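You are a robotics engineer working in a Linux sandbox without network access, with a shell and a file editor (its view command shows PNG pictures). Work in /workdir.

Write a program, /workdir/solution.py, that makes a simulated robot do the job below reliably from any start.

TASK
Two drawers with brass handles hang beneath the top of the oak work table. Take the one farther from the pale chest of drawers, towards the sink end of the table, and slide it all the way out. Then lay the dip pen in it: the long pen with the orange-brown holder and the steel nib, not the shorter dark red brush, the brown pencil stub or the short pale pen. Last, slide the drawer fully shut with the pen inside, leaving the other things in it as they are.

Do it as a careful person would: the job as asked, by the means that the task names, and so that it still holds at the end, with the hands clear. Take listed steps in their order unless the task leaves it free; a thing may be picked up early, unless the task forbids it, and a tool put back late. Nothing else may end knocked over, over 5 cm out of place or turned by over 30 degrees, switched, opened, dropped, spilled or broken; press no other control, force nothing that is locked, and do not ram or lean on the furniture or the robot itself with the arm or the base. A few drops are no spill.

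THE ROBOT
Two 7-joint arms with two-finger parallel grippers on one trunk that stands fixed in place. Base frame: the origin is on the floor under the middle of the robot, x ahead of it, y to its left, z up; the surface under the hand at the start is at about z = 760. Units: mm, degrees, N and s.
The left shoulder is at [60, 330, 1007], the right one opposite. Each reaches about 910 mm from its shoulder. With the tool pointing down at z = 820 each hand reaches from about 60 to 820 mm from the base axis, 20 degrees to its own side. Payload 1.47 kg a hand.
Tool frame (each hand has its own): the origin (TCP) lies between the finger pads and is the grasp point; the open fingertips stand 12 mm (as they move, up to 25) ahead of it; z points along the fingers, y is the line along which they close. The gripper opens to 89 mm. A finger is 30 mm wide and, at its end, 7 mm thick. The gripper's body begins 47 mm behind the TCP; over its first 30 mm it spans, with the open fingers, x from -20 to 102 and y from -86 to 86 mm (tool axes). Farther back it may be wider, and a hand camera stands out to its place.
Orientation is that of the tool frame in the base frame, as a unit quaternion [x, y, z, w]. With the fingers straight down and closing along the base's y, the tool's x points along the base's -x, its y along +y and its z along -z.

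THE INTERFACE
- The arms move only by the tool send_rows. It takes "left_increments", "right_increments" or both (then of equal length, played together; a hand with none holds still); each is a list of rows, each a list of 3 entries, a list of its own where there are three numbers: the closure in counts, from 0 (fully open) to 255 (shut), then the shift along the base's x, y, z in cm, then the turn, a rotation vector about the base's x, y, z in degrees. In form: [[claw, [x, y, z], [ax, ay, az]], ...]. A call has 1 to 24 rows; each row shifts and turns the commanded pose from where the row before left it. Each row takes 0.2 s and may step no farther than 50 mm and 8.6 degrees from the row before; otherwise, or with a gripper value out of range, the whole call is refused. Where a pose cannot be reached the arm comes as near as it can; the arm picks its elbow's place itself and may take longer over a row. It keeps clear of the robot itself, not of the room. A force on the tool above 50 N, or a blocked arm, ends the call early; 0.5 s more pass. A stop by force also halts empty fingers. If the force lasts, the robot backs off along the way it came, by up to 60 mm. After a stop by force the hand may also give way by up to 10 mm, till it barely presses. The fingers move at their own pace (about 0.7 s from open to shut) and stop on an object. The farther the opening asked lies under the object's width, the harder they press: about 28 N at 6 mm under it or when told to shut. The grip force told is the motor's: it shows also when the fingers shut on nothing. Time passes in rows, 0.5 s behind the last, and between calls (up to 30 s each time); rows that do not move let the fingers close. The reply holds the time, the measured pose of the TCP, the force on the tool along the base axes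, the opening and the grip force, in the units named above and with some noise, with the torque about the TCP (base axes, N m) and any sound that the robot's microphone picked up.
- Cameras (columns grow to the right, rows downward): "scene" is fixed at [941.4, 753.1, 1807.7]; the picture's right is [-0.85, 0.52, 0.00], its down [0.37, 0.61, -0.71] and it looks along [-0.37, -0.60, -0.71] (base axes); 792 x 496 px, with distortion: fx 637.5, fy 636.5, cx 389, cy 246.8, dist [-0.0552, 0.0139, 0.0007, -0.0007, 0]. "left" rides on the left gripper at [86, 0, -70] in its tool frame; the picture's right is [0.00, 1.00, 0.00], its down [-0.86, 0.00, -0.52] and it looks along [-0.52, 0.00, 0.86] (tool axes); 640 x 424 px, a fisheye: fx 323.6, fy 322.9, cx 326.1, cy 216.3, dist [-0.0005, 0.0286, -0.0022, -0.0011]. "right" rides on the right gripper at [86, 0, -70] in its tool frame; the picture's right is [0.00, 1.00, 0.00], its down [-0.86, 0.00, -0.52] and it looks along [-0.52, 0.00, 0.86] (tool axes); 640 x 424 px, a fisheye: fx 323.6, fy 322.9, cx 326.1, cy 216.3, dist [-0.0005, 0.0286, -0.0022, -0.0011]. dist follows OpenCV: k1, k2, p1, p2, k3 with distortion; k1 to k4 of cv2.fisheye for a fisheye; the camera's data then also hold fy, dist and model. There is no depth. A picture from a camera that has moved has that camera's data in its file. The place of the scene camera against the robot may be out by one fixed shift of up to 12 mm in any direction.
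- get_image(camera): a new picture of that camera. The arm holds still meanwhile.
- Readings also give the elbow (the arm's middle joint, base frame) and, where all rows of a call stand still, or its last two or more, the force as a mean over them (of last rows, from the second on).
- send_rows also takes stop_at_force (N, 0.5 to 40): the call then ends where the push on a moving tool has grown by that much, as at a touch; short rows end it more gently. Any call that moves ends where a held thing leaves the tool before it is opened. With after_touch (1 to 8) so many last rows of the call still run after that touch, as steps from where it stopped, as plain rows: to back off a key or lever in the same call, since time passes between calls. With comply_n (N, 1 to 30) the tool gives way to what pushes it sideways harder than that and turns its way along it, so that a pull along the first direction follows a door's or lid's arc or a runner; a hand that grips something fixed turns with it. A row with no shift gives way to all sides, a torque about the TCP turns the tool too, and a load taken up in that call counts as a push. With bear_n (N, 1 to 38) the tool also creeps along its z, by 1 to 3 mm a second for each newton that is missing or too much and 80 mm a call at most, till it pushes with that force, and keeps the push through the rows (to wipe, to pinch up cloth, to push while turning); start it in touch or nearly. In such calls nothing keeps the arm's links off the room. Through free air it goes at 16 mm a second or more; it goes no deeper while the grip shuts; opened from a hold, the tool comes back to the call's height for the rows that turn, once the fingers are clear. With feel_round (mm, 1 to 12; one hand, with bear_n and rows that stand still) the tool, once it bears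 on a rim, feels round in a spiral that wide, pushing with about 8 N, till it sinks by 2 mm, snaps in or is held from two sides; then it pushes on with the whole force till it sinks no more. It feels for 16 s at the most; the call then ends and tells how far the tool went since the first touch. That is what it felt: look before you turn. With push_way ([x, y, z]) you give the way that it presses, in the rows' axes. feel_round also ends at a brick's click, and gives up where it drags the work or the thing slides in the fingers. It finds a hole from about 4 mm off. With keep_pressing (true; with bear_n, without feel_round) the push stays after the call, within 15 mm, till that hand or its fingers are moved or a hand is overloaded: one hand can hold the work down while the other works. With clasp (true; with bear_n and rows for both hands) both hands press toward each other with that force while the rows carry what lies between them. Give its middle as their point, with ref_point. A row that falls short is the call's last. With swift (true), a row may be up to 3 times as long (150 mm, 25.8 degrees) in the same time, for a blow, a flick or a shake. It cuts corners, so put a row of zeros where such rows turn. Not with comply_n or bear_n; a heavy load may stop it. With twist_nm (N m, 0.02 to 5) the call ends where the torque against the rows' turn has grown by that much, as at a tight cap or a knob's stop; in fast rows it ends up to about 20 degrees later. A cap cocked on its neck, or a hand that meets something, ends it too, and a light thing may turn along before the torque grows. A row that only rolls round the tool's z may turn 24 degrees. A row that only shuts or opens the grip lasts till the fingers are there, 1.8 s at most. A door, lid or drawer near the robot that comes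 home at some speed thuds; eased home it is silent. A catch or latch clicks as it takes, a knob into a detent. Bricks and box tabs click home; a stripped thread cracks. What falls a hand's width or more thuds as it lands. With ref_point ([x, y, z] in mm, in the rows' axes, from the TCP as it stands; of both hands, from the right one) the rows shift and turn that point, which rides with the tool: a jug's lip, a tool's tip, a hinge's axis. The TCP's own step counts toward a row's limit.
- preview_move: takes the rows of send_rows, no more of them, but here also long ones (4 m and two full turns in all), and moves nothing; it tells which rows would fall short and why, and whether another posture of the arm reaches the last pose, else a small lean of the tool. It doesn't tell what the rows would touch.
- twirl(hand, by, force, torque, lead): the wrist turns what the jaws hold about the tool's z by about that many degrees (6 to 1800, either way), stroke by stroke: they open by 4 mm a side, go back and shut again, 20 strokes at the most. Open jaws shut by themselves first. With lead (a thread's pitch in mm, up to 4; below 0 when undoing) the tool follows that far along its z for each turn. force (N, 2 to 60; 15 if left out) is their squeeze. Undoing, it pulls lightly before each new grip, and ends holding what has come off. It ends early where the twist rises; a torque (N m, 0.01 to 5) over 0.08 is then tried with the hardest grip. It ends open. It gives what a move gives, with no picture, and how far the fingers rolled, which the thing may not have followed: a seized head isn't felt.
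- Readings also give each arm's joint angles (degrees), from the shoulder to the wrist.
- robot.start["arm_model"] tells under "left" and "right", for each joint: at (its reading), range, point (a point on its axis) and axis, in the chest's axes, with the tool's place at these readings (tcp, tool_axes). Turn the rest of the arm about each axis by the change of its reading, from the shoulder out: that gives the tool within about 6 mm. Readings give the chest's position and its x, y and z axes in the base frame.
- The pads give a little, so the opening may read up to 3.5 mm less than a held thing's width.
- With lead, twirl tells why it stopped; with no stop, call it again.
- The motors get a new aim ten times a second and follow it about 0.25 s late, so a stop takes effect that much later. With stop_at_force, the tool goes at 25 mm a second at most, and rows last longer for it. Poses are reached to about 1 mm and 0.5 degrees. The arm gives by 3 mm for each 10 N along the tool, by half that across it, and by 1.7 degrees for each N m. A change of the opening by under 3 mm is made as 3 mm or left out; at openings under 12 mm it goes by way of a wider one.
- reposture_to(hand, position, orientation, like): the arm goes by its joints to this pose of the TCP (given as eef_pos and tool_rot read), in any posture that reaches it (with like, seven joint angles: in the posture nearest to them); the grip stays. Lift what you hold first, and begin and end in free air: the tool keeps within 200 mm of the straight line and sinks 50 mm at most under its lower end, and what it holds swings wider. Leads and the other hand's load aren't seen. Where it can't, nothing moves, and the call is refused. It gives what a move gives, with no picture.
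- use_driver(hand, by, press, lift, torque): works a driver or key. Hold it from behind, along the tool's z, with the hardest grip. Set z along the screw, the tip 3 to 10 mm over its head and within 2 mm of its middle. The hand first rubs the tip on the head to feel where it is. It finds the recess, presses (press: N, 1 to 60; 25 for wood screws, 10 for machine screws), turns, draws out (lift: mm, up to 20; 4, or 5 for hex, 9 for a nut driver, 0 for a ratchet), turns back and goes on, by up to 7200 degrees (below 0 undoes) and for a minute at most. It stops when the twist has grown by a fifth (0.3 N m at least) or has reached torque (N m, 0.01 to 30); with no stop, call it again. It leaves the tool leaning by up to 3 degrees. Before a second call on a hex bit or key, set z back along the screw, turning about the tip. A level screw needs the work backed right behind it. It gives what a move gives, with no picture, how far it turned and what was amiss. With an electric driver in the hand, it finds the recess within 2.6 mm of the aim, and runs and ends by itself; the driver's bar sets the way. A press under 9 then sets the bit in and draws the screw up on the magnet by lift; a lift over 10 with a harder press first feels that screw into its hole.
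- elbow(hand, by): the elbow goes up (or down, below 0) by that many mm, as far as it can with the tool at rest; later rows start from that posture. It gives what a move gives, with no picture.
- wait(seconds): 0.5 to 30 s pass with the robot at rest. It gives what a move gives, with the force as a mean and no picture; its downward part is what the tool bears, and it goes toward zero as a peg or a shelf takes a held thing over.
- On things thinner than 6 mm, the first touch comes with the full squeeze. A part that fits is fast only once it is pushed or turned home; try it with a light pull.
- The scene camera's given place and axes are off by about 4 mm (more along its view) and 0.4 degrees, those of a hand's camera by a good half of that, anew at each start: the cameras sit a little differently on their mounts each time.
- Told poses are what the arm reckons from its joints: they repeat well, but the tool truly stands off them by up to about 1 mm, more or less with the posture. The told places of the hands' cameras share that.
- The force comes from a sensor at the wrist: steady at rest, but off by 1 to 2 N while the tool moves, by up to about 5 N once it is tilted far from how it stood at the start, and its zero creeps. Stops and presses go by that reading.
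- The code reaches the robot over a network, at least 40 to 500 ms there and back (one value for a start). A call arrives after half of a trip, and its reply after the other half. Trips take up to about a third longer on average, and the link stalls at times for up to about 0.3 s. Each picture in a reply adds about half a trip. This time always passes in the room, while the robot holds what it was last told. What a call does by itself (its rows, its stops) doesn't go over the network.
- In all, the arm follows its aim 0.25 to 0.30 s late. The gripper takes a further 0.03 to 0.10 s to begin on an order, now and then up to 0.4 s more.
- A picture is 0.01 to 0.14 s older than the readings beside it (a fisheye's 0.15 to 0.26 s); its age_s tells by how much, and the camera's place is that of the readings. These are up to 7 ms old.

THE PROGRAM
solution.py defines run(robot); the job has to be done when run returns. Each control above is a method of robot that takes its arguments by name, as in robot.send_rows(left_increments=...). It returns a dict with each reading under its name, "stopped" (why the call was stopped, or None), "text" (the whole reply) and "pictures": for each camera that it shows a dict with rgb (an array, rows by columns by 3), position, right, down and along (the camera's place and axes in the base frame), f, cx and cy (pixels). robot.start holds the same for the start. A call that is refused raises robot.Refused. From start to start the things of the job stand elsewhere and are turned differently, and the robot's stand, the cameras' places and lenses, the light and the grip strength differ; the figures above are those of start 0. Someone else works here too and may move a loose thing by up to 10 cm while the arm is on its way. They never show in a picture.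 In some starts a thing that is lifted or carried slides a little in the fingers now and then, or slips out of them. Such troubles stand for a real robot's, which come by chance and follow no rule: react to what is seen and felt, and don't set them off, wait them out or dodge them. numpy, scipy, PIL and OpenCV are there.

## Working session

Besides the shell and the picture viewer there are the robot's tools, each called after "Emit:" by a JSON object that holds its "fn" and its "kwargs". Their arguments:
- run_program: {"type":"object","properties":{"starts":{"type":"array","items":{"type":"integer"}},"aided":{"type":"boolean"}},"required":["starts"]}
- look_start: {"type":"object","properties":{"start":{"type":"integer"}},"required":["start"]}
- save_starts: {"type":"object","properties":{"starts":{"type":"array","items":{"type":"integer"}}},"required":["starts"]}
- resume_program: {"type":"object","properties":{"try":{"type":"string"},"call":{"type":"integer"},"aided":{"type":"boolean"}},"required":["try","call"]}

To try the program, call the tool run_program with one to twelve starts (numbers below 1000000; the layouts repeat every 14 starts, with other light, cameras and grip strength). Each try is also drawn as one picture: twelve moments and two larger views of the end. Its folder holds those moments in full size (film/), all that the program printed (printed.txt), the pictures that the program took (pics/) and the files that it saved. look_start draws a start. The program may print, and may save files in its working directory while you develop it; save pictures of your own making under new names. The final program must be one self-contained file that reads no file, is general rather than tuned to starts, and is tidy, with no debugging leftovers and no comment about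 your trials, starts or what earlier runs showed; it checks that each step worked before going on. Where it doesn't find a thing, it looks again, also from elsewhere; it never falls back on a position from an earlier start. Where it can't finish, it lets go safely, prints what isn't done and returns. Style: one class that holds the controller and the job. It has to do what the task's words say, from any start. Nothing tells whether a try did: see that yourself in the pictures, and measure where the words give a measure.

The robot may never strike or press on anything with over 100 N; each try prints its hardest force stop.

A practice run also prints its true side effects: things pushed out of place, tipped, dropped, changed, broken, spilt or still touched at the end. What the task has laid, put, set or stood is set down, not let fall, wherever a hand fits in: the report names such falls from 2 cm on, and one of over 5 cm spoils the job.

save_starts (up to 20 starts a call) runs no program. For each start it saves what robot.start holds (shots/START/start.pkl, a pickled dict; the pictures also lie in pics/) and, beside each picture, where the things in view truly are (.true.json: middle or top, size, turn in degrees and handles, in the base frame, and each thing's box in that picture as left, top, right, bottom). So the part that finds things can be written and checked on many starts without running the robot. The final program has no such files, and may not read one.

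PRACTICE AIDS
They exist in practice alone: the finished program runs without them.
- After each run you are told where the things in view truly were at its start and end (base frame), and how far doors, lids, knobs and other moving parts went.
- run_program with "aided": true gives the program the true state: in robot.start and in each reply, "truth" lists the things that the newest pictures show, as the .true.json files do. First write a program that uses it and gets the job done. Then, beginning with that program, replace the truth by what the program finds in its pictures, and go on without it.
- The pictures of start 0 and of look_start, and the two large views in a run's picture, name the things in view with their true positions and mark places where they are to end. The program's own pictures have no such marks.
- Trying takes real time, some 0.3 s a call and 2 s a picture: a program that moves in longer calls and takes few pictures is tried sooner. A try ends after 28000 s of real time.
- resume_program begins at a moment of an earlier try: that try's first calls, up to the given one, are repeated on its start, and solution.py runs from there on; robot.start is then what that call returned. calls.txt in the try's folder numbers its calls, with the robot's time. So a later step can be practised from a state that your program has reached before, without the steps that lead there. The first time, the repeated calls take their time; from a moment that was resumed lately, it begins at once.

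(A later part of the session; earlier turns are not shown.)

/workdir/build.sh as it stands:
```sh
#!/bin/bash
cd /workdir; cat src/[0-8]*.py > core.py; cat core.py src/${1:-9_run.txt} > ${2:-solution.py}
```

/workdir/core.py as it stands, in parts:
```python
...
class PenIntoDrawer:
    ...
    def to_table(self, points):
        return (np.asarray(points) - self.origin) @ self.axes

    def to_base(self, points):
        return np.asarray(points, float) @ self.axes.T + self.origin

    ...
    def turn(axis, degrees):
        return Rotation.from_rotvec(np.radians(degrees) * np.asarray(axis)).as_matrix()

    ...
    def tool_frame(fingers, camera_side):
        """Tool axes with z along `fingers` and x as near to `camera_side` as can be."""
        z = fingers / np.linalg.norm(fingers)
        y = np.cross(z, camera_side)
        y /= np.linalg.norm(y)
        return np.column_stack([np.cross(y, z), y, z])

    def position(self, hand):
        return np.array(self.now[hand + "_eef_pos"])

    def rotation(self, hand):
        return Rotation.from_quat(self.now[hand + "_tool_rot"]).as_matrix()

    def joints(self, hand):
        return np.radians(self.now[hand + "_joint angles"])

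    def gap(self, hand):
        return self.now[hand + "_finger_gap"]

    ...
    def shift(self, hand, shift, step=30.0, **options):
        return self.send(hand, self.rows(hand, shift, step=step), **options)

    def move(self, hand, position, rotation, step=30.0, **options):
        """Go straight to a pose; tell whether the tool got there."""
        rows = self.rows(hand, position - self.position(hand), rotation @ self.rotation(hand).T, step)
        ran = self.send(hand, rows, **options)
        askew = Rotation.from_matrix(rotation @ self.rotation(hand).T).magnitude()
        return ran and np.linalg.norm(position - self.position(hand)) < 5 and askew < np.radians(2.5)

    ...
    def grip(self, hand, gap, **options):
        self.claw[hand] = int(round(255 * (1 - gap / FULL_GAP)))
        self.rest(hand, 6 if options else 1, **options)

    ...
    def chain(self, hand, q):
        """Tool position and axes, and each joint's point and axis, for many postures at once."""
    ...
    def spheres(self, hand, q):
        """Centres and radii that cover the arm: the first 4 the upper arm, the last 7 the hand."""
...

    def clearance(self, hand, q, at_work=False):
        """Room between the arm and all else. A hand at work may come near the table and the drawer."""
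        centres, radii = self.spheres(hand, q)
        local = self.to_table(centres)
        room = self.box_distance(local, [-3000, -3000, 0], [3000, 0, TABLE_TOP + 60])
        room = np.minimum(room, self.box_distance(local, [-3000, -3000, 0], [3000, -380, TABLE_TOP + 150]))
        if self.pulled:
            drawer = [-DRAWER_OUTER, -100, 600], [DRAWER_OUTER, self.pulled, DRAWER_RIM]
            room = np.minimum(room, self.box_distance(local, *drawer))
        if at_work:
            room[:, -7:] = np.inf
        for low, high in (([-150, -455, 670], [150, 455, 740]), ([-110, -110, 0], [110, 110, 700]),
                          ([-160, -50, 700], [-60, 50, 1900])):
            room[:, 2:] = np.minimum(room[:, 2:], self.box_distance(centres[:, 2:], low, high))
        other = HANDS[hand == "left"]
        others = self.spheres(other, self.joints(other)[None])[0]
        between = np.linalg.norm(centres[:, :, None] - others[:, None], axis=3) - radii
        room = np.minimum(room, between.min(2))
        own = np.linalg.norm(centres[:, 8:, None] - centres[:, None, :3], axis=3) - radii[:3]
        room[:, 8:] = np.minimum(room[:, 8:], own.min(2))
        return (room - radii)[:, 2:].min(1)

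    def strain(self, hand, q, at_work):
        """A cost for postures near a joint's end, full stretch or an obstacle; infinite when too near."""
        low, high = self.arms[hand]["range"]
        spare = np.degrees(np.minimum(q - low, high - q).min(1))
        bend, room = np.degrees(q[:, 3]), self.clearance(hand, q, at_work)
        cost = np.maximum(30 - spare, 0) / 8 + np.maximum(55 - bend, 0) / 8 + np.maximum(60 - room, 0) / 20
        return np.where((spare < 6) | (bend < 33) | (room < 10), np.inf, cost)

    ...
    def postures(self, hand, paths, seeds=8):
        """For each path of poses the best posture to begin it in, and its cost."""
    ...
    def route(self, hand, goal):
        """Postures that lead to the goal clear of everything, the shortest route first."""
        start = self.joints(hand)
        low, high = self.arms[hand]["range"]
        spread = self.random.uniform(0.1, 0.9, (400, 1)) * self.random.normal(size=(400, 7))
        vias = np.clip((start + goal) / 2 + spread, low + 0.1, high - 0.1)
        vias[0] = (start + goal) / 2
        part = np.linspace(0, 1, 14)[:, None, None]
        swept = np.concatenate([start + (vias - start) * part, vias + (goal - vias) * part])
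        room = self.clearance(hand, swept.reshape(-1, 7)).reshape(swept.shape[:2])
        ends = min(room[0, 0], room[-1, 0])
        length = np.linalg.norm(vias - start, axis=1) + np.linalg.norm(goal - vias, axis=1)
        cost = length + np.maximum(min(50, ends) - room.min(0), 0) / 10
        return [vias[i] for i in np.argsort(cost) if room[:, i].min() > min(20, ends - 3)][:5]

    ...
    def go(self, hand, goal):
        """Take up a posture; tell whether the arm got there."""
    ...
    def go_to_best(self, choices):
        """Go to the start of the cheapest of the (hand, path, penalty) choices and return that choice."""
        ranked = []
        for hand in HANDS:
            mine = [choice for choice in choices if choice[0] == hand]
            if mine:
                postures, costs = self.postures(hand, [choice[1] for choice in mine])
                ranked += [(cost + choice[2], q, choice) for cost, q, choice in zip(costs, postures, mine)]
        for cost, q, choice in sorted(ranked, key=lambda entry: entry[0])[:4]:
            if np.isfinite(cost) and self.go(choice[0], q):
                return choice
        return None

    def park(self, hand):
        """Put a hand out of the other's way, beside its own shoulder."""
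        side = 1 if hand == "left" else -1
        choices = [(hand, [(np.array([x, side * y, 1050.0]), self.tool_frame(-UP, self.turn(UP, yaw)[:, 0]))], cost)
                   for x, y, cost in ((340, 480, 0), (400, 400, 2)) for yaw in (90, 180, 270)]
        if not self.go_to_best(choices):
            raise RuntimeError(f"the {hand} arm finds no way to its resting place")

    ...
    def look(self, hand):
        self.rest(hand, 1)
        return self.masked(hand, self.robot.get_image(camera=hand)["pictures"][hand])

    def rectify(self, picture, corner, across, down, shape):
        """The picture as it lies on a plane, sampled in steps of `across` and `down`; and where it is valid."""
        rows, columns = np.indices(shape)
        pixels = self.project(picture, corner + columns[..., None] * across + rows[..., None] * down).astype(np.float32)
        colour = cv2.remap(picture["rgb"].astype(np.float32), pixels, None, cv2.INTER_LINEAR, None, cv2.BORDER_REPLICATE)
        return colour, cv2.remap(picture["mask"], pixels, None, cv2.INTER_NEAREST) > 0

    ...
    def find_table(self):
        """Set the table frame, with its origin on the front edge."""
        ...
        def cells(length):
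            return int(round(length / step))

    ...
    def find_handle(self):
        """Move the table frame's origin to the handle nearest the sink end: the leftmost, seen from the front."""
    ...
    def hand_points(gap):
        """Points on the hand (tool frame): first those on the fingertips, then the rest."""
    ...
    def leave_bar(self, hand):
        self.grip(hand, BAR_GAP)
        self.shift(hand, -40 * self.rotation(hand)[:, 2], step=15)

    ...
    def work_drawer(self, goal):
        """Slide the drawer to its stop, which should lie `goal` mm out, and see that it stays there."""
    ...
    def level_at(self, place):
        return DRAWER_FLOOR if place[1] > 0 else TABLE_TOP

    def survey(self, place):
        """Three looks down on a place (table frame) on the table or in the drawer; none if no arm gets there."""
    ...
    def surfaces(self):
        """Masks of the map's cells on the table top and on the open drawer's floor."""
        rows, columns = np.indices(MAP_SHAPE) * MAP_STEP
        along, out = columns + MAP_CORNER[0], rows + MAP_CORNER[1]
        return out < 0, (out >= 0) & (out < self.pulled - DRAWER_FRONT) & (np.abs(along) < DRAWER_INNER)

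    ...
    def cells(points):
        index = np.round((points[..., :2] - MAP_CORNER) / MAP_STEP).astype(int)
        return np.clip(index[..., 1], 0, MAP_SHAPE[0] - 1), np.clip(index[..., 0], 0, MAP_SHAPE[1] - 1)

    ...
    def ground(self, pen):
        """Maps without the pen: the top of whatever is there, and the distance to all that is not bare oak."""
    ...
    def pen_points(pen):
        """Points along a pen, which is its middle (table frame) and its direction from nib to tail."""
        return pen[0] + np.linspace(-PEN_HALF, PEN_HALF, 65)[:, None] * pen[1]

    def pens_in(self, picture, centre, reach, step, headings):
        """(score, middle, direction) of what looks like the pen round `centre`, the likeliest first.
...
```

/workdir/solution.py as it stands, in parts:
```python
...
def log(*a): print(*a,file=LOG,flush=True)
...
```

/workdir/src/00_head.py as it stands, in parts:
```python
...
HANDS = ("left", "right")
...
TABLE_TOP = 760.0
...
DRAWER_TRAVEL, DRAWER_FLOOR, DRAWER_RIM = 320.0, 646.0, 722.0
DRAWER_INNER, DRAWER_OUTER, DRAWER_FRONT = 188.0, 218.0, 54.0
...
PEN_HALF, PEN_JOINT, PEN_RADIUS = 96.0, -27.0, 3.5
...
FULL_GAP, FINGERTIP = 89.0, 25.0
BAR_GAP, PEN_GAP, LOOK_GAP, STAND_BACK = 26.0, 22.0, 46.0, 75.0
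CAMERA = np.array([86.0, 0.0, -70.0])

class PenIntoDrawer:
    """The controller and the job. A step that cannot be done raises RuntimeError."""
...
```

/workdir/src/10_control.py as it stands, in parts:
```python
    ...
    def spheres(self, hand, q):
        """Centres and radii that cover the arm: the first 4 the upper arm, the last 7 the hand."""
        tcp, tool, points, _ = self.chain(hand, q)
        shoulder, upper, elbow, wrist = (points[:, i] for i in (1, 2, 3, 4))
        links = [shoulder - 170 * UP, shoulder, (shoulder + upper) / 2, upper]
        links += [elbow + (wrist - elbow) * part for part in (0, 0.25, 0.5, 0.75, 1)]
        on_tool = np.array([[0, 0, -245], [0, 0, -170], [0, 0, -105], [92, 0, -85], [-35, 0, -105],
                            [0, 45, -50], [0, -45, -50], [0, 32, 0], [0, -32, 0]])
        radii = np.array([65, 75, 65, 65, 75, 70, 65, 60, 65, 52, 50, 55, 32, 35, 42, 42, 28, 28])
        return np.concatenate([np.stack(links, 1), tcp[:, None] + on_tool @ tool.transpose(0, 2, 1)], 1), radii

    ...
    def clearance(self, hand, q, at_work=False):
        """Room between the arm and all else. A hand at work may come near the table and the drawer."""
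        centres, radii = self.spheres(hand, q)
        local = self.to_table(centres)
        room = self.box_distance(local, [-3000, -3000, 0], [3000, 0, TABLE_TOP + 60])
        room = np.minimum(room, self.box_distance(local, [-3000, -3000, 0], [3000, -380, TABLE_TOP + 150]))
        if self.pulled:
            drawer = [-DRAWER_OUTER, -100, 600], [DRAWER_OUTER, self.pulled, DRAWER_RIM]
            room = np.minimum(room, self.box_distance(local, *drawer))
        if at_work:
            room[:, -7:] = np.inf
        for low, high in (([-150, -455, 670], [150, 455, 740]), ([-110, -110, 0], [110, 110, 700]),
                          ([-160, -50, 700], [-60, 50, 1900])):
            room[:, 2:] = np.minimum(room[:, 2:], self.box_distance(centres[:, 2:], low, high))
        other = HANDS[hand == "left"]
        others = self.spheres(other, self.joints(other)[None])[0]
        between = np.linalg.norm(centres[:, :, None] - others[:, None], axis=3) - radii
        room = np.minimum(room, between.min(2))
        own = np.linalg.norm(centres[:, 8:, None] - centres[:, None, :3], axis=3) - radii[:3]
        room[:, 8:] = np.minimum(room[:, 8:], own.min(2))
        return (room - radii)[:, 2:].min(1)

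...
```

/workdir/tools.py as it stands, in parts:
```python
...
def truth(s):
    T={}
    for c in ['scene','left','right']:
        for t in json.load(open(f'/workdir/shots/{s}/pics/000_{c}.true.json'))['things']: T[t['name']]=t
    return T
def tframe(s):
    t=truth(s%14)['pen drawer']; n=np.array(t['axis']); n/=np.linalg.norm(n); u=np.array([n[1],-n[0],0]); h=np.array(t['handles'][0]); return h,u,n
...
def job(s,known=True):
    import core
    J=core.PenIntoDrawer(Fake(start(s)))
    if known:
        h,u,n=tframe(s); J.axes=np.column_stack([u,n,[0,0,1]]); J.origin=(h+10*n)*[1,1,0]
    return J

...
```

```bash
cd /workdir && python3 - <<'E'
import re
def sub(f,a,b):
    s=open(f).read(); assert s.count(a)==1,(f,a,s.count(a)); open(f,'w').write(s.replace(a,b))
f='src/10_control.py'
sub(f,'''    def clearance(self, hand, q, at_work=False):
        """Room between the arm and all else. A hand at work may come near the table and the drawer."""''',
'''    def clearance(self, hand, q, other_q, at_work=False):
        """Room between the arm and all else. A hand at work may come near the table and the drawer."""''')
sub(f,'''        other = HANDS[hand == "left"]
        others = self.spheres(other, self.joints(other)[None])[0]
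''','''        others = self.spheres(OTHER[hand], other_q[None])[0]
''')
sub(f,'self.clearance(hand, q, at_work)','self.clearance(hand, q, RESTING[OTHER[hand]], at_work)')
sub(f,'self.clearance(hand, swept.reshape(-1, 7))','self.clearance(hand, swept.reshape(-1, 7), self.joints(OTHER[hand]))')
sub(f,'''            if np.isfinite(cost) and self.go(choice[0], q):
                return choice
''','''            if np.isfinite(cost):
                self.park(OTHER[choice[0]])
                if self.go(choice[0], q):
                    return choice
''')
s=open(f).read(); i=s.index('        side = 1 if hand == "left" else -1\n        choices')
open(f,'w').write(s[:i]+'''        if np.abs(self.joints(hand) - RESTING[hand]).max() > 0.35 and not self.go(hand, RESTING[hand]):
            raise RuntimeError(f"the {hand} arm finds no way to its resting place")

''')
sub('src/00_head.py','''UP = np''','''OTHER = {"left": "right", "right": "left"}
RESTING = {"left": np.radians([-35, -22, 0, 115, 0, 85, 0]), "right": np.radians([35, -22, 0, 115, 0, 85, 0])}
UP = np''')
E
cat >> src/50_pen.py <<'E'
    def fit_pen(self, picture, middle, direction):
        """The pen near a guess, measured finely; None if what lies there is something else.

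        Only the pen has an orange holder, short of blue as well as of green, behind a long grey steel."""
        along, across = np.arange(-130, 130, 0.5), np.arange(-20, 20.1, 0.5)
        for _ in range(3):
            aside = np.cross(UP, direction)
            corner = self.to_base(middle + along[0] * direction + across[0] * aside)
            colour, valid = self.rectify(picture, corner, self.axes @ direction / 2, self.axes @ aside / 2, (len(across), len(along)))
            logs, known = np.log(colour + 6), valid[abs(across) < 9].all(0)
            warm = cv2.GaussianBlur(logs @ np.float32([1, -0.5, -0.5]), (0, 0), 4, sigmaY=2)
            ridge = warm - np.maximum(np.roll(warm, 14, 0), np.roll(warm, -14, 0))
            holder = known & (along > PEN_JOINT + 8) & (along < PEN_HALF - 12)
            if holder.sum() < 60:
                return None
            rows, columns = np.nonzero((abs(across) < 7)[:, None] & holder & (ridge > 0))
            if len(rows) < 60:
                return None
            slope, offset = np.polyfit(along[columns], across[rows], 1, w=ridge[rows, columns])
            core = cv2.blur(warm[abs(across) < 2].mean(0, keepdims=True), (17, 1))[0]
            rise = (np.roll(core, -10) - np.roll(core, 10)) * (abs(along - PEN_JOINT) < 20) * ndimage.minimum_filter1d(known, 21)
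            slid = along[rise.argmax()] - PEN_JOINT if rise.max() > 0.1 else 0.0
            middle = middle + offset * aside + slid * direction
            direction = self.turn(UP, np.degrees(np.arctan(slope))) @ direction

        def tint(start, end):
            """How much more red than green, and green than blue, a stretch has than its sides, times its width."""
            stretch = known & (along > start) & (along < end)
            if stretch.sum() < 16:
                return np.zeros(2)
            profile = -np.diff(logs[:, stretch].mean(1))
            return (profile[abs(across) < 6] - profile[(abs(across) > 6.5) & (abs(across) < 9)].mean(0)).sum(0) / 2

        (red, yellow), steel, tail = tint(PEN_JOINT + 5, 35), tint(-75, PEN_JOINT - 5), tint(35, 85)
        self.dbg = np.round([red, yellow, *steel, *tail], 1)
        if red > 1.0 and yellow > 0.6 * red and steel.sum() < -0.5 and tail[0] > 0.4:
            return middle, direction
        return None

    def pen_in(self, pictures, place, reach):
        """The pen as seen in any of the pictures within `reach` of a place, or None."""
        centre = np.array([place[0], place[1], self.level_at(place) + PEN_RADIUS])
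        for picture in pictures:
            for _, middle, direction in self.pens_in(picture, centre, reach, 1.5, np.arange(0, 360, 3.0))[:8]:
                pen = self.fit_pen(picture, middle, direction)
                if pen and self.level_at(pen[0]) == self.level_at(place):
                    return pen
        return None

    def find_pen(self, places):
        """Look for the pen at the given places, then all along the table and in the drawer."""
        along = self.to_table(np.zeros(3))[0]
        further = [(along + step, -300) for step in (0, 200, -200, 450, -450)] + [(along, -130), (0, self.pulled / 2 - 25)]
        for place in [*places, *further]:
            pen = self.pen_in(self.survey(place), place, 400)
            if pen and np.linalg.norm(pen[0][:2] - place[:2]) > 110:
                pictures = self.survey(pen[0])
                pen = self.pen_in(pictures, pen[0], 200) if pictures else pen
            if pen:
                return pen
        raise RuntimeError("the dip pen is not to be seen")

E
cat > src/60_transfer.py <<'E'
    # ------------------------------------------------------------------ planning the pen's way

    def holds(self):
        """Ways to hold a lying pen: the tool's pose in the pen's own frame, fingertips on the ground, and a cost."""
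        tips = self.hand_points(PEN_GAP)[0]
        for place, side, pitch, roll in itertools.product((-10, 10, 28, 45), (-1, 1), (0, -12, 12, -24, 24, -36, 36), (0, -9, 9)):
            tool = self.turn([1, 0, 0], roll) @ self.turn([0, 1, 0], pitch) @ self.tool_frame(-UP, [side, 0, 0])
            pinch = tool @ [0, 0, FINGERTIP - PEN_RADIUS] + [8 * np.sign(pitch), 0, 0]
            offset = np.array([place - pinch[0], -pinch[1], -(tips @ tool.T)[:, 2].min() - PEN_RADIUS])
            yield offset, tool, abs(pitch) / 8 + abs(roll) / 2 + max(place - 10, 0) / 25

    @staticmethod
    def held(pen, offset, tool):
        """The tool's pose (table frame) that holds a pen in this way."""
        frame = np.column_stack([pen[1], np.cross(UP, pen[1]), UP])
        return pen[0] + frame @ offset, frame @ tool

    def spots(self, free):
        """Poses for the pen on the drawer's floor, each with a cost for lying near other things."""
        floor = DRAWER_FLOOR + PEN_RADIUS
        middles = np.array(list(itertools.product(np.arange(-150, 151, 10), np.arange(70, self.pulled - 70, 3), [floor])))
        found = []
        for heading in range(0, 180, 5):
            direction = self.turn(UP, heading)[:, 0]
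            points = self.pen_points((middles[:, None], direction))
            lack = np.maximum(20 - free[self.cells(points)], 0)
            walls = np.minimum(DRAWER_INNER - abs(points[..., 0]), self.pulled - DRAWER_FRONT - points[..., 1])
            cost = (lack.mean(1) + lack.max(1)) / 4
            found += [(cost[i], middles[i], direction) for i in np.flatnonzero(np.minimum(walls, points[..., 1]).min(1) > 22)]
        spots = []
        for cost, middle, direction in sorted(found, key=lambda entry: entry[0]):
            if all(np.linalg.norm(middle - other[0][0]) > 35 for other in spots):
                spots.append(((middle, direction), cost))
            if len(spots) == 6:
                break
        return spots

    def crowding(self, pose, parts, tops, free):
        """A cost for the hand, set down in a pose, being on or near other things."""
        tips, rest = (pose[0] + part @ pose[1].T for part in parts)
        points = np.vstack([tips + 4 * UP, rest])
        depths = [np.clip((top[self.cells(points)] - points[:, 2]).max() / 6, 0, 1) for top in tops]
        return np.dot(depths, [30, 5, 2]) + max(5 - free[self.cells(tips)].min(), 0) / 3

    def carry_path(self, grasp, release, crossing, body, top):
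        """Poses (table frame) from over the grasp to over the release, as low as the things between allow.

        From the table the way leads by its clear front strip and over the edge where the drawer is below."""
        if grasp[0][1] > 0:
            lane, edge, floor = grasp[0], release[0], grasp[0][2] + 25
        else:
            lane = np.array([(3 * grasp[0][0] + crossing) / 4, max(grasp[0][1], -150), 0])
            edge, floor = np.array([crossing, -45, 0]), grasp[0][2] + 35
        path = [grasp, (lane, grasp[1]), (edge, release[1]), release]
        height = floor
        for (start, first), (end, last) in zip(path, path[1:]):
            spin = Rotation.from_matrix(last @ first.T).as_rotvec()
            for part in np.linspace(0, 1, 9):
                points = (start + (end - start) * part) * [1, 1, 0] + body @ (Rotation.from_rotvec(spin * part).as_matrix() @ first).T
                height = max(height, (top[self.cells(points)] - points[:, 2]).max() + 15)
        return [(np.array([*place[:2], height]), tool) for place, tool in path], (height - floor) / 25

    def plan_transfer(self, pen, tried):
        """Choose hand, hold and spot, and go to free air over the pen. Gives the hand, its path, the hold and the spot."""
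        top, free = self.ground(pen)
        tops = [ndimage.maximum_filter(top, size) for size in (3, 6, 10)]
        parts = self.hand_points(PEN_GAP)
        spots = self.spots(free)
        choices = []
        for hand in HANDS:
            shoulder = self.to_table(self.arms[hand]["point"][1])

            def stretch(pose):
                return np.linalg.norm(pose[0] - WRIST * pose[1][:, 2] - shoulder)

            options = []
            for index, (offset, tool, cost) in enumerate(self.holds()):
                grasp = self.held(pen, offset, tool)
                if stretch(grasp) > REACH:
                    continue
                cost += self.crowding(grasp, parts, tops, free) + 3 * tried.count(index)
                for ((middle, direction), lack), way in itertools.product(spots, (-1, 1)):
                    release = self.held((middle, way * direction), offset, tool)
                    if stretch(release) < REACH and way * direction @ pen[1] > -0.95:
                        strained = sum(max(stretch(pose) - REACH + 50, 0) for pose in (grasp, release)) / 20
                        total = cost + lack + self.crowding(release, parts, tops, free)
                        options.append((total + strained, total, index, offset, tool, grasp, release, (middle, way * direction)))
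            for _, cost, index, offset, tool, grasp, release, spot in sorted(options, key=lambda option: option[0])[:60]:
                body = np.vstack([parts[0][::3], parts[1][::5], (self.pen_points((-offset, np.array([1.0, 0, 0]))) - PEN_RADIUS * UP) @ tool])
                inward = (shoulder - grasp[0]) * [1, 1, 0] / np.linalg.norm(shoulder - grasp[0])
                for crossing, risk in ((np.clip(release[0][0], -90, 90), 0), (np.clip(shoulder[0], -150, 150), 0.7)):
                    carry, height = self.carry_path(grasp, release, crossing, body, tops[2])
                    path = [(grasp[0] + 180 * UP + 60 * inward, grasp[1]), (grasp[0] + 115 * UP, grasp[1]), grasp, *carry,
                            release, (release[0] + 150 * UP, release[1])]
                    path = [(self.to_base(place), self.axes @ axes) for place, axes in path]
                    choices.append((hand, path, cost + risk + height, index, (offset, tool), spot))
        choice = self.go_to_best([choice for choice in choices if choice[2] < 30])
        if not choice:
            raise RuntimeError("neither hand gets at the pen where it lies")
        tried.append(choice[3])
        return choice[0], choice[1], choice[4], choice[5]

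    # ------------------------------------------------------------------ moving the pen

    def set_down(self, hand, position):
        """Lower the tool till it touches, which should be at `position`; tell how far above that it stays."""
        self.shift(hand, position + 12 * UP - self.position(hand), step=5, stop_at_force=6)
        for force in (3.5, 7):
            self.shift(hand, position - 6 * UP - self.position(hand), step=0.8, stop_at_force=force)
            if self.position(hand)[2] - position[2] < 3:
                break
        return self.position(hand)[2] - position[2]

    def has_pen(self, hand):
        return 1.5 < self.gap(hand) < 10

    def rise(self, hand):
        """Lift the empty hand straight up into free air."""
        self.shift(hand, max(TABLE_TOP + 150 - self.position(hand)[2], 1) * UP, step=20)

    def pick_up(self, hand, path, hold, pen):
        """Look at the pen once more from just above and take it; tell whether the fingers hold it."""
        self.grip(hand, LOOK_GAP)
        self.move(hand, *path[1])
        seen = self.fit_pen(self.look(hand), *pen)
        if not seen or np.linalg.norm(self.pen_points(seen) - self.pen_points(pen), axis=1).max() > 14:
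            return False
        place, tool = self.held(seen, *hold)
        self.grip(hand, PEN_GAP)
        self.move(hand, self.to_base(place + 100 * UP), self.axes @ tool)
        if self.set_down(hand, self.to_base(place)) > 16:
            return False
        self.grip(hand, 0)
        return self.has_pen(hand)

    def carry(self, hand, path):
        """Bring the held pen down on its spot; tell whether it stayed in the fingers all the way."""
        self.shift(hand, (path[3][0] - self.position(hand)) * UP, step=8)
        for pose in path[4:7]:
            if not self.has_pen(hand):
                return False
            if not self.move(hand, *pose, step=20) and self.has_pen(hand):
                raise RuntimeError("the arm is held up on its way with the pen")
        if self.has_pen(hand) and self.set_down(hand, path[7][0]) > 18 and self.has_pen(hand):
            raise RuntimeError("the pen does not get down to the drawer's floor")
        return self.has_pen(hand)

    def lies_in_drawer(self, hand, spot):
        """Whether the pen is seen on the drawer's floor, first from where the hand is."""
        self.grip(hand, FULL_GAP)
        pen = self.pen_in([self.look(hand)], spot[0], 90) or self.pen_in(self.survey(spot[0]), spot[0], 250)
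        return bool(pen) and self.surfaces()[1][self.cells(self.pen_points(pen)[3:-3])].all()

    # ------------------------------------------------------------------ the job

    def open_drawer(self):
        self.find_table()
        self.find_handle()
        self.work_drawer(DRAWER_TRAVEL)

    def put_pen_in(self):
        if not self.survey((0, self.pulled / 2 - 25)):
            raise RuntimeError("neither hand can look into the drawer")
        places, tried = [], []
        for _ in range(10):
            pen = self.find_pen(places)
            hand, path, hold, spot = self.plan_transfer(pen, tried)
            laid = self.pick_up(hand, path, hold, pen) and self.carry(hand, path)
            places = [self.to_table(self.position(hand))]
            self.grip(hand, RELEASE_GAP)
            self.shift(hand, 30 * UP, step=5)
            self.rise(hand)
            if laid and self.lies_in_drawer(hand, spot):
                return
        raise RuntimeError("the pen gets away each time")

    def shut_drawer(self):
        self.park(self.work_drawer(0))

    def let_go(self):
        """Set down or release whatever a hand holds, and draw it back."""
        for hand in HANDS:
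            if self.claw[hand] == 255 and self.rotation(hand)[2, 2] < -0.5:
                place = self.to_table(self.position(hand))
                self.set_down(hand, self.to_base([place[0], place[1], self.level_at(place) + FINGERTIP]))
                self.grip(hand, RELEASE_GAP)
                self.rise(hand)
            elif self.claw[hand] == 255:
                self.leave_bar(hand)

    def do_job(self):
        steps = {"opening the drawer": self.open_drawer, "laying the pen in it": self.put_pen_in,
                 "shutting the drawer": self.shut_drawer}
        for index, step in enumerate(steps.values()):
            try:
                step()
            except (RuntimeError, self.robot.Refused) as trouble:
                print(f"Not done: {', '.join(list(steps)[index:])} ({trouble}).")
                self.let_go()
                return
        print("Done: the pen lies in the shut drawer.")
E
python3 - <<'E'
def sub(f,a,b):
    s=open(f).read(); assert s.count(a)==1,(f,a,s.count(a)); open(f,'w').write(s.replace(a,b))
sub('/workdir/src/00_head.py','BAR_GAP, PEN_GAP, LOOK_GAP, STAND_BACK = 26.0, 22.0, 46.0, 75.0\n','BAR_GAP, PEN_GAP, RELEASE_GAP, LOOK_GAP, STAND_BACK = 26.0, 22.0, 17.0, 46.0, 75.0\nWRIST, REACH = 245.0, 715.0\n')
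E
./build.sh; python3 - <<'E'
from tools import *
import core
J=job(4)
for h in core.HANDS:
    m=J.arms[h]; print(m['point'].round(), m['tcp'].round(), np.degrees(m['range']).round())
    t=J.chain(h,core.RESTING[h][None]); print(t[0].round(), t[1][0][:,2].round(2), t[2][0,3].round())
for s in range(14):
    J=job(s); print(s,[J.clearance(h,core.RESTING[h][None],core.RESTING[core.OTHER[h]]).round() for h in core.HANDS],end=' ')
E
```

```text
[[  60.  330. 1007.]
 [  60.  330. 1007.]
 [  64.  330. 1300.]
 [ 115.  314. 1299.]
 [ 440.  214. 1213.]
 [ 440.  214. 1213.]
 [ 513.  192. 1116.]] [513. 192. 966.] [[-175. -116. -175.   -3. -175.  -95. -175.]
 [ 175.  118.  175.  181.  175.  178.  175.]]
[[ 363.  542. 1114.]] [ 0.03  0.02 -1.  ] [  10.  295. 1298.]
[[  60. -330. 1007.]
 [  60. -330. 1007.]
 [  52. -506. 1241.]
 [ 101. -493. 1252.]
 [ 422. -349. 1245.]
 [ 422. -349. 1245.]
 [ 486. -310. 1148.]] [ 487. -309.  998.] [[-175. -116. -175.   -3. -175.  -95. -175.]
 [ 175.  118.  175.  181.  175.  178.  175.]]
[[ 363. -118. 1114.]] [ 0.03  0.02 -1.  ] [  10. -365. 1298.]
0 [array([154.]), array([230.])] 1 [array([154.]), array([231.])] 2 [array([154.]), array([230.])] 3 [array([154.]), array([230.])] 4 [array([154.]), array([230.])] 5 [array([154.]), array([230.])] 6 [array([154.]), array([231.])] 7 [array([154.]), array([230.])] 8 [array([154.]), array([230.])] 9 [array([154.]), array([231.])] 10 [array([154.]), array([231.])] 11 [array([154.]), array([230.])] 12 [array([154.]), array([230.])] 13 [array([154.]), array([231.])] 
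```

```bash
cd /workdir && python3 - <<'E'
def sub(f,a,b):
    s=open(f).read(); assert s.count(a)>=1,(f,a,s.count(a)); open(f,'w').write(s.replace(a,b))
sub('src/00_head.py','RESTING = {"left": np.radians([-35, -22, 0, 115, 0, 85, 0]), "right": np.radians([35, -22, 0, 115, 0, 85, 0])}','RESTING = np.radians([-30, -20, 0, 118, 0, 82, 0])')
sub('src/10_control.py','RESTING[OTHER[hand]]','RESTING')
sub('src/10_control.py','RESTING[hand]','RESTING')
E
./build.sh; cat > plan_test.py <<'E'
from tools import *
import core, time, sys
def true_map(J,s):
    T=truth(s); J.pulled=320.; J.bare[:]=True
    r,c=np.indices(core.MAP_SHAPE)*2.; P=J.to_base(np.dstack([c-1300,r-850,0*r]))
    for k,t in T.items():
        if 'size' not in t or k=='dip pen' or 'foot_top_z' not in t or t['foot_top_z'][0]<750 or t['foot_top_z'][0]>800 or max(t['size'])>600: continue
        a=np.radians(t['yaw']); d=np.array([np.cos(a),np.sin(a),0]); e=np.cross([0,0,1],d); Q=P-t['centre']
        m=(abs(Q@d)<t['size'][0]/2)&(abs(Q@e)<t['size'][1]/2)&(r<850)
        J.clutter[m]=np.maximum(J.clutter[m],t['foot_top_z'][1]-760); J.bare[m]=False
    u,n=c-1300,r-850
    J.bare[(n>0)&((n<45)|((n>75)&(n<115)&(u>-147)&(u<165))|((u>0)&(n>150))|((u<-35)&(n>170)&(n<210)))]=False
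    t=T['dip pen']; a=np.radians(t['yaw']); return J.to_table(t['centre'])*[1,1,0]+[0,0,763.5], np.array([np.cos(a),np.sin(a),0])@J.axes
if __name__=='__main__':
  for s in range(14):
    J=job(s); pen=true_map(J,s); J.go=lambda h,q:True; J.park=lambda h:None
    g=J.go_to_best; keep={}
    def gg(ch): keep['n']=len(ch); keep['c']=g(ch); return keep['c']
    J.go_to_best=gg; t=time.process_time()
    try:
        h,path,hold,spot=J.plan_transfer(pen,[])
        print(s,pen[0][:2].round(),pen[1][:2].round(1),keep['n'],h,'cost %.1f'%keep['c'][2],'s',hold[0].round(),hold[1][:,2].round(2),'spot',spot[0][:2],spot[1][:2].round(1),'z %.0f'%path[4][0][2],'cpu %.0f'%(time.process_time()-t))
    except RuntimeError as e: print(s,keep,e)
E
python3 plan_test.py
```

```text
0 [-496. -277.] [-0.9 -0.3] 120 right cost 3.0 s [10. -0. 22.] [ 0.  0. -1.] spot [-60. 133.] [-1. -0.] z 820 cpu 5
1 [-397. -301.] [1.  0.1] 120 right cost 3.0 s [10. -0. 22.] [ 0.  0. -1.] spot [-60. 133.] [1. 0.] z 820 cpu 4
2 [-376. -279.] [ 0. -1.] 120 right cost 3.0 s [-10.  -0.  22.] [ 0.  0. -1.] spot [-60. 133.] [1. 0.] z 820 cpu 4
3 [-368. -323.] [-0.8  0.6] 120 right cost 2.3 s [10. -0. 22.] [ 0.  0. -1.] spot [-60. 133.] [-1. -0.] z 820 cpu 4
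4 {'n': 120, 'c': None} neither hand gets at the pen where it lies
5 {'n': 120, 'c': None} neither hand gets at the pen where it lies
6 [-359. -327.] [ 0.9 -0.4] 120 right cost 3.8 s [-6. -0. 24.] [ 0.21  0.   -0.98] spot [-60. 133.] [1. 0.] z 823 cpu 4
7 {'n': 120, 'c': None} neither hand gets at the pen where it lies
8 [-316. -270.] [-0.2 -1. ] 120 right cost 2.3 s [-10.  -0.  22.] [ 0.  0. -1.] spot [-60. 133.] [1. 0.] z 820 cpu 5
9 [-365. -238.] [-0.1  1. ] 120 right cost 3.0 s [-10.  -0.  22.] [ 0.  0. -1.] spot [-60. 133.] [1. 0.] z 820 cpu 4
10 [-240. -267.] [-0.6 -0.8] 120 right cost 3.0 s [-10.  -0.  22.] [ 0.  0. -1.] spot [-60. 133.] [-1. -0.] z 820 cpu 4
11 [-261. -275.] [ 0.8 -0.6] 120 right cost 2.3 s [-10.  -0.  22.] [ 0.  0. -1.] spot [-60. 133.] [1. 0.] z 820 cpu 3
12 [-314. -273.] [1.  0.3] 120 right cost 2.3 s [-10.  -0.  22.] [ 0.  0. -1.] spot [-60. 133.] [1. 0.] z 820 cpu 3
13 [-558. -301.] [ 1.  -0.1] 120 right cost 2.3 s [-10.  -0.  22.] [ 0.  0. -1.] spot [-60. 133.] [1. 0.] z 820 cpu 3
```

```bash
cd /workdir && cat > /tmp/t.py <<'E'
import sys; sys.path.insert(0,'/workdir')
from plan_test import *
for s in (4,5,7):
    J=job(s); pen=true_map(J,s); keep={}
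    def gg(ch): keep['ch']=ch; return None
    J.go_to_best=gg
    J0=job(s)
    try: J.plan_transfer(pen,[])
    except RuntimeError: pass
    sh=J.to_table(J.arms['right']['point'][1]); print(s,pen[0].round(),pen[1].round(2),sh.round(),np.linalg.norm((pen[0]-sh)[:2]).round())
    top,free=J.ground(pen); tops=[core.ndimage.maximum_filter(top,z) for z in (3,6,10)]; parts=J.hand_points(22)
    rows=[]
    for off,tool,c in J.holds():
        g=J.held(pen,off,tool); rows.append((round(J.crowding(g,parts,tops,free),1),round(c,1),round(np.linalg.norm(g[0]-245*g[1][:,2]-sh)),off[0].round(),tool[:,2].round(1).tolist(),tool[0,0].round()))
    for r in sorted([r for r in rows if r[2]<740],key=lambda r:r[0]+r[1])[:5]: print('  ',*r)
    print(len(keep['ch']),[round(c[2],1) for c in keep['ch'][:20:2]])
    for c in keep['ch'][:6:2]:
        print('   ',c[4][0].round(),c[4][1][:,2].round(1),[float(J0.postures('right',[c[1][:k]],30)[1][0].round(1)) for k in range(1,10)])
E
python3 /tmp/t.py
```

```text
4 [-490. -473.  764.] [0.09 1.   0.  ] [-741.  225. 1007.] 742.0
   0.0 0.0 733 10.0 [0.0, 0.0, -1.0] -1.0
   0.0 0.0 733 10.0 [0.0, 0.0, -1.0] 1.0
   0.0 0.7 717 28.0 [0.0, 0.0, -1.0] -1.0
   0.0 0.7 717 28.0 [0.0, 0.0, -1.0] 1.0
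   0.0 1.4 701 45.0 [0.0, 0.0, -1.0] -1.0
120 [np.float64(4.5), np.float64(3.8), np.float64(4.6), np.float64(4.6), np.float64(5.2), np.float64(5.3), np.float64(5.3), np.float64(5.3), np.float64(5.4), np.float64(5.4)]
    [24. -0. 24.] [-0.2  0.  -1. ] [2.4, 2.4, inf, inf, inf, inf, inf, inf, inf]
    [ 6. -0. 24.] [-0.2  0.  -1. ] [2.4, 2.8, inf, inf, inf, inf, inf, inf, inf]
    [24. -0. 24.] [-0.2  0.  -1. ] [2.3, 2.4, inf, inf, inf, inf, inf, inf, inf]
5 [-359. -344.  764.] [-1.    0.02  0.  ] [-641.  225. 1007.] 635.0
   0.0 0.0 640 -10.0 [0.0, 0.0, -1.0] -1.0
   0.0 0.0 640 -10.0 [0.0, 0.0, -1.0] 1.0
   0.0 0.0 631 10.0 [0.0, 0.0, -1.0] -1.0
   0.0 0.0 631 10.0 [0.0, 0.0, -1.0] 1.0
   0.0 0.7 623 28.0 [0.0, 0.0, -1.0] -1.0
120 [np.float64(2.3), np.float64(2.3), np.float64(2.3), np.float64(2.3), np.float64(2.4), np.float64(2.4), np.float64(2.4), np.float64(2.4), np.float64(2.5), np.float64(2.5)]
    [-10.  -0.  22.] [ 0.  0. -1.] [1.6, 1.6, inf, inf, inf, inf, inf, inf, inf]
    [-10.  -0.  22.] [ 0.  0. -1.] [0.8, 0.8, inf, inf, inf, inf, inf, inf, inf]
    [10. -0. 22.] [ 0.  0. -1.] [1.6, 1.6, inf, inf, inf, inf, inf, inf, inf]
7 [-409. -352.  764.] [-0.99 -0.16  0.  ] [-591.  276. 1007.] 654.0
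   0.0 0.0 656 -10.0 [0.0, 0.0, -1.0] -1.0
   0.0 0.0 656 -10.0 [0.0, 0.0, -1.0] 1.0
   0.0 0.0 653 10.0 [0.0, 0.0, -1.0] -1.0
   0.0 0.0 653 10.0 [0.0, 0.0, -1.0] 1.0
   0.0 0.7 651 28.0 [0.0, 0.0, -1.0] -1.0
120 [np.float64(2.3), np.float64(2.3), np.float64(2.3), np.float64(2.3), np.float64(2.4), np.float64(2.4), np.float64(2.4), np.float64(2.4), np.float64(2.5), np.float64(2.5)]
    [-10.  -0.  22.] [ 0.  0. -1.] [1.0, 1.0, inf, inf, inf, inf, inf, inf, inf]
    [-10.  -0.  22.] [ 0.  0. -1.] [1.8, 1.8, inf, inf, inf, inf, inf, inf, inf]
    [10. -0. 22.] [ 0.  0. -1.] [1.1, 1.1, inf, inf, inf, inf, inf, inf, inf]
```

```bash
cd /workdir && sed -i 's/room\[:, -7:\] = np.inf/room[:, -8:] = np.inf/; s/the last 7 the hand/the last 8 the hand/' src/10_control.py && ./build.sh && python3 plan_test.py | sed -n '5,8p'; python3 - <<'E'
from tools import *
for s in (4,):
    h,u,n=tframe(s)
    for k,t in truth(s).items():
        if 'foot_top_z' in t and t['foot_top_z'][1]>800 and t['foot_top_z'][0]>700:
            c=np.array(t['centre'])-h; print(k,round(c@u),round(c@n-10),t['size'],t['foot_top_z'][1])
E
```

```text
4 [-490. -473.] [0.1 1. ] 120 right cost 3.8 s [ 6. -0. 24.] [-0.21  0.   -0.98] spot [-60. 133.] [-1. -0.] z 823 cpu 3
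5 [-359. -344.] [-1.  0.] 120 right cost 2.3 s [-10.  -0.  22.] [ 0.  0. -1.] spot [-60. 133.] [-1. -0.] z 820 cpu 3
6 [-359. -327.] [ 0.9 -0.4] 120 right cost 3.8 s [-6. -0. 24.] [ 0.21  0.   -0.98] spot [-60. 133.] [1. 0.] z 823 cpu 4
7 [-409. -352.] [-1.  -0.2] 120 right cost 2.3 s [-10.  -0.  22.] [ 0.  0. -1.] spot [-60. 133.] [-1. -0.] z 820 cpu 3
```

```bash
cd /workdir && python3 - <<'E'
from tools import *
h,u,n=tframe(4)
for k,t in truth(4).items():
    c=np.array(t.get('centre',t.get('handles',[[0,0,0]])[0]))-h; print(k,round(c@u),round(c@n-10),t.get('size'),end=' | ')
E
cat > src/9_log.txt <<'E'


import time, traceback, pickle
LOG=open('log.txt','w')
def log(*a): print(*a,file=LOG,flush=True)
def short(v):
    if isinstance(v,np.ndarray): return str(np.round(v,1 if np.abs(v).max()>1.01 else 2).tolist()) if 0<v.size<8 else 'arr'
    if isinstance(v,dict): return 'dict'
    if isinstance(v,(list,tuple)): return '('+','.join(short(x) for x in v[:4])+')'
    if isinstance(v,float): return '%.1f'%v
    return str(v)[:30]
COUNT=[0]
def wrap(name):
    f=getattr(PenIntoDrawer,name)
    def g(self,*a,**k):
        t=time.process_time()
        try: r=f(self,*a,**k)
        except Exception as e:
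            log(self.now['time'],name,'RAISED',repr(e)[:200]); raise
        h=a[0] if a and isinstance(a[0],str) else None
        if name=='chart':
            COUNT[0]+=1
            pickle.dump(dict(pictures=a[0],centre=a[1],origin=self.origin,axes=self.axes,pulled=self.pulled,clutter=self.clutter.astype(np.float16),bare=self.bare),open('chart%d.pkl'%COUNT[0],'wb'))
        extra=[]
        if name=='fit_pen': extra=[getattr(self,'dbg',None)]; self.dbg=None
        if name in('find_table','find_handle','work_drawer'): extra=['ORIGIN',short(self.origin),self.axes[:,1].round(4),short(self.to_base(self.bar)),self.pulled]
        if name=='go_to_best' and r: r_=(r[0],r[2])
        elif name=='plan_transfer': r_=(r[0],(r[2][0],r[2][1][:,2],r[2][1][:,0]),r[3],r[1][4][0][2])
        elif name=='pens_in': r_=[(round(float(p[0])*100),p[1][:2].round()) for p in r]
        else: r_=r
        log(self.now['time'],name,'' if name in('go_to_best','pick_up','carry') else short(a),k or '','->',short(r_),*extra,*( [short(self.to_table(self.position(h))),short(self.force(h)),self.gap(h),short(np.degrees(self.joints(h)).round())] if h else []),(self.now['stopped'] or '')[:60],'cpu %.1f'%(time.process_time()-t))
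        return r
    setattr(PenIntoDrawer,name,g)
for name in 'find_table find_handle work_drawer table_edge crossing measure_bar take_bar slide go go_to_best move shift grip chart pens_in fit_pen find_pen plan_transfer set_down pick_up carry lies_in_drawer'.split(): wrap(name)
def run(robot):
    try: PenIntoDrawer(robot).do_job()
    except Exception: log(traceback.format_exc()); print('CRASHED',traceback.format_exc()[-300:])
E
./build.sh 9_log.txt
```

```text
pen drawer 0 -231 None | dip pen -490 -473 [191.0, 8.0, 7.0] | brown pencil stub -550 -164 [74.0, 4.0, 4.0] | fine red brush -550 -225 [147.0, 3.0, 3.0] | quill pen -709 -195 [110.0, 7.0, 6.0] | slant palette -367 -425 [113.0, 51.0, 13.0] | gilt ink stick -446 -424 [11.0, 48.0, 7.0] | wooden cover -369 -424 [118.0, 51.0, 6.0] | gamboge lump -380 -436 [14.0, 16.0, 10.0] | slate inkstone -585 -400 [110.0, 109.0, 20.0] | natural sponge -274 -424 None | 
```

Emit:
{"fn": "run_program", "kwargs": {"starts": [0]}}

```text
start 0: the program ran to its end; ended at 576 s after 287 calls; force stops 0; side effects: none; picture: runs/006_start0/film.png
truly, at the start (base frame, mm): pen drawer middle [906.0, -128.0, 665.0], slid to 0.0 (shut 0.0, open 320.0); dip pen middle [588.0, -512.0, 764.0], turned -116.0 degrees; brown pencil stub middle [470.0, -470.0, 762.0], turned -135.0 degrees; fine red brush middle [513.0, -513.0, 761.0], turned -135.0 degrees; natural sponge middle [849.0, -459.0, 779.0]; slant palette middle [784.0, -525.0, 772.0], turned -135.0 degrees; cut glass dish middle [851.0, -458.0, 774.0], turned -135.0 degrees; wooden cover middle [782.0, -526.0, 763.0], turned -135.0 degrees; gamboge lump middle [782.0, -542.0, 776.0], turned -135.0 degrees; watercolour block middle [931.0, -245.0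, 765.0], turned -132.0 degrees; right ribbon tab middle [738.0, -574.0, 763.0], turned to -1.0 degrees (shut 0.0, open 50.0); gilt ink stick middle [727.0, -580.0, 764.0], turned -135.0 degrees; brass hook middle [833.0, -565.0, 812.0], turned to -0.0 degrees (shut 0.0, open 80.0); brass drawer pull middle [836.0, -557.0, 779.0], turned to 0.0 degrees (shut 0.0, open 85.0); slate inkstone middle [612.0, -661.0, 770.0], turned -135.0 degrees; quill pen middle [379.0, -604.0, 763.0], turned -135.0 degrees
truly, at the end (base frame, mm): pen drawer middle [680.0, 98.0, 665.0], slid to 320.0 (shut 0.0, open 320.0); dip pen middle [588.0, -512.0, 764.0], turned -116.0 degrees; pen drawer inside top [668.0, 110.0, 646.0], turned -135.0 degrees; fine red brush middle [513.0, -513.0, 761.0], turned -135.0 degrees; brown pencil stub middle [470.0, -470.0, 762.0], turned -135.0 degrees; slate inkstone middle [612.0, -661.0, 770.0], turned -135.0 degrees; gilt ink stick middle [727.0, -580.0, 764.0], turned -135.0 degrees; right ribbon tab middle [738.0, -574.0, 763.0], turned to -1.0 degrees (shut 0.0, open 50.0); gamboge lump middle [782.0, -542.0, 776.0], turned -135.0 degrees; slant palette middle [784.0, -525.0, 772.0], turned -135.0 degrees; wooden cover middle [782.0, -526.0, 763.0], turned -135.0 degrees; brass hook middle [833.0, -565.0, 812.0], turned to -0.0 degrees (shut 0.0, open 80.0); quill pen middle [379.0, -604.0, 763.0], turned -135.0 degrees; trial card middle [446.0, -707.0, 761.0], turned -139.0 degrees; brass drawer pull middle [836.0, -557.0, 779.0], turned to 0.0 degrees (shut 0.0, open 85.0); soapstone seal middle [573.0, -799.0, 794.0], turned -127.0 degrees
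truly, parts that move: pen drawer slides from 0 (shut) to 320 (open) mm: 0 at the start, 0 to 320 on the way, 320 at the end; right ribbon tab turns from 0 (shut) to 50 (open) degrees: -1 at the start, -1 to -1 on the way, -1 at the end; brass hook turns from 0 (shut) to 80 (open) degrees: -0 at the start, -0 to -0 on the way, -0 at the end; brass drawer pull turns from 0 (shut) to 85 (open) degrees: 0 at the start, 0 to 0 on the way, 0 at the end; supply drawer slides from 0 (shut) to 320 (open) mm: 0 at the start, 0 to 0 on the way, 0 at the end; embosser lever turns from 0 (shut) to 50 (open) degrees: -0 at the start, -0 to -0 on the way, -0 at the end; bulldog clip jaw turns from 0 (shut) to 32 (open) degrees: -0 at the start, -0 to -0 on the way, -0 at the end; bulldog clip jaw turns from 0 (shut) to 32 (open) degrees: -0 at the start, -0 to -0 on the way, -0 at the end
Not done: laying the pen in it, shutting the drawer (the pen gets away each time).
```

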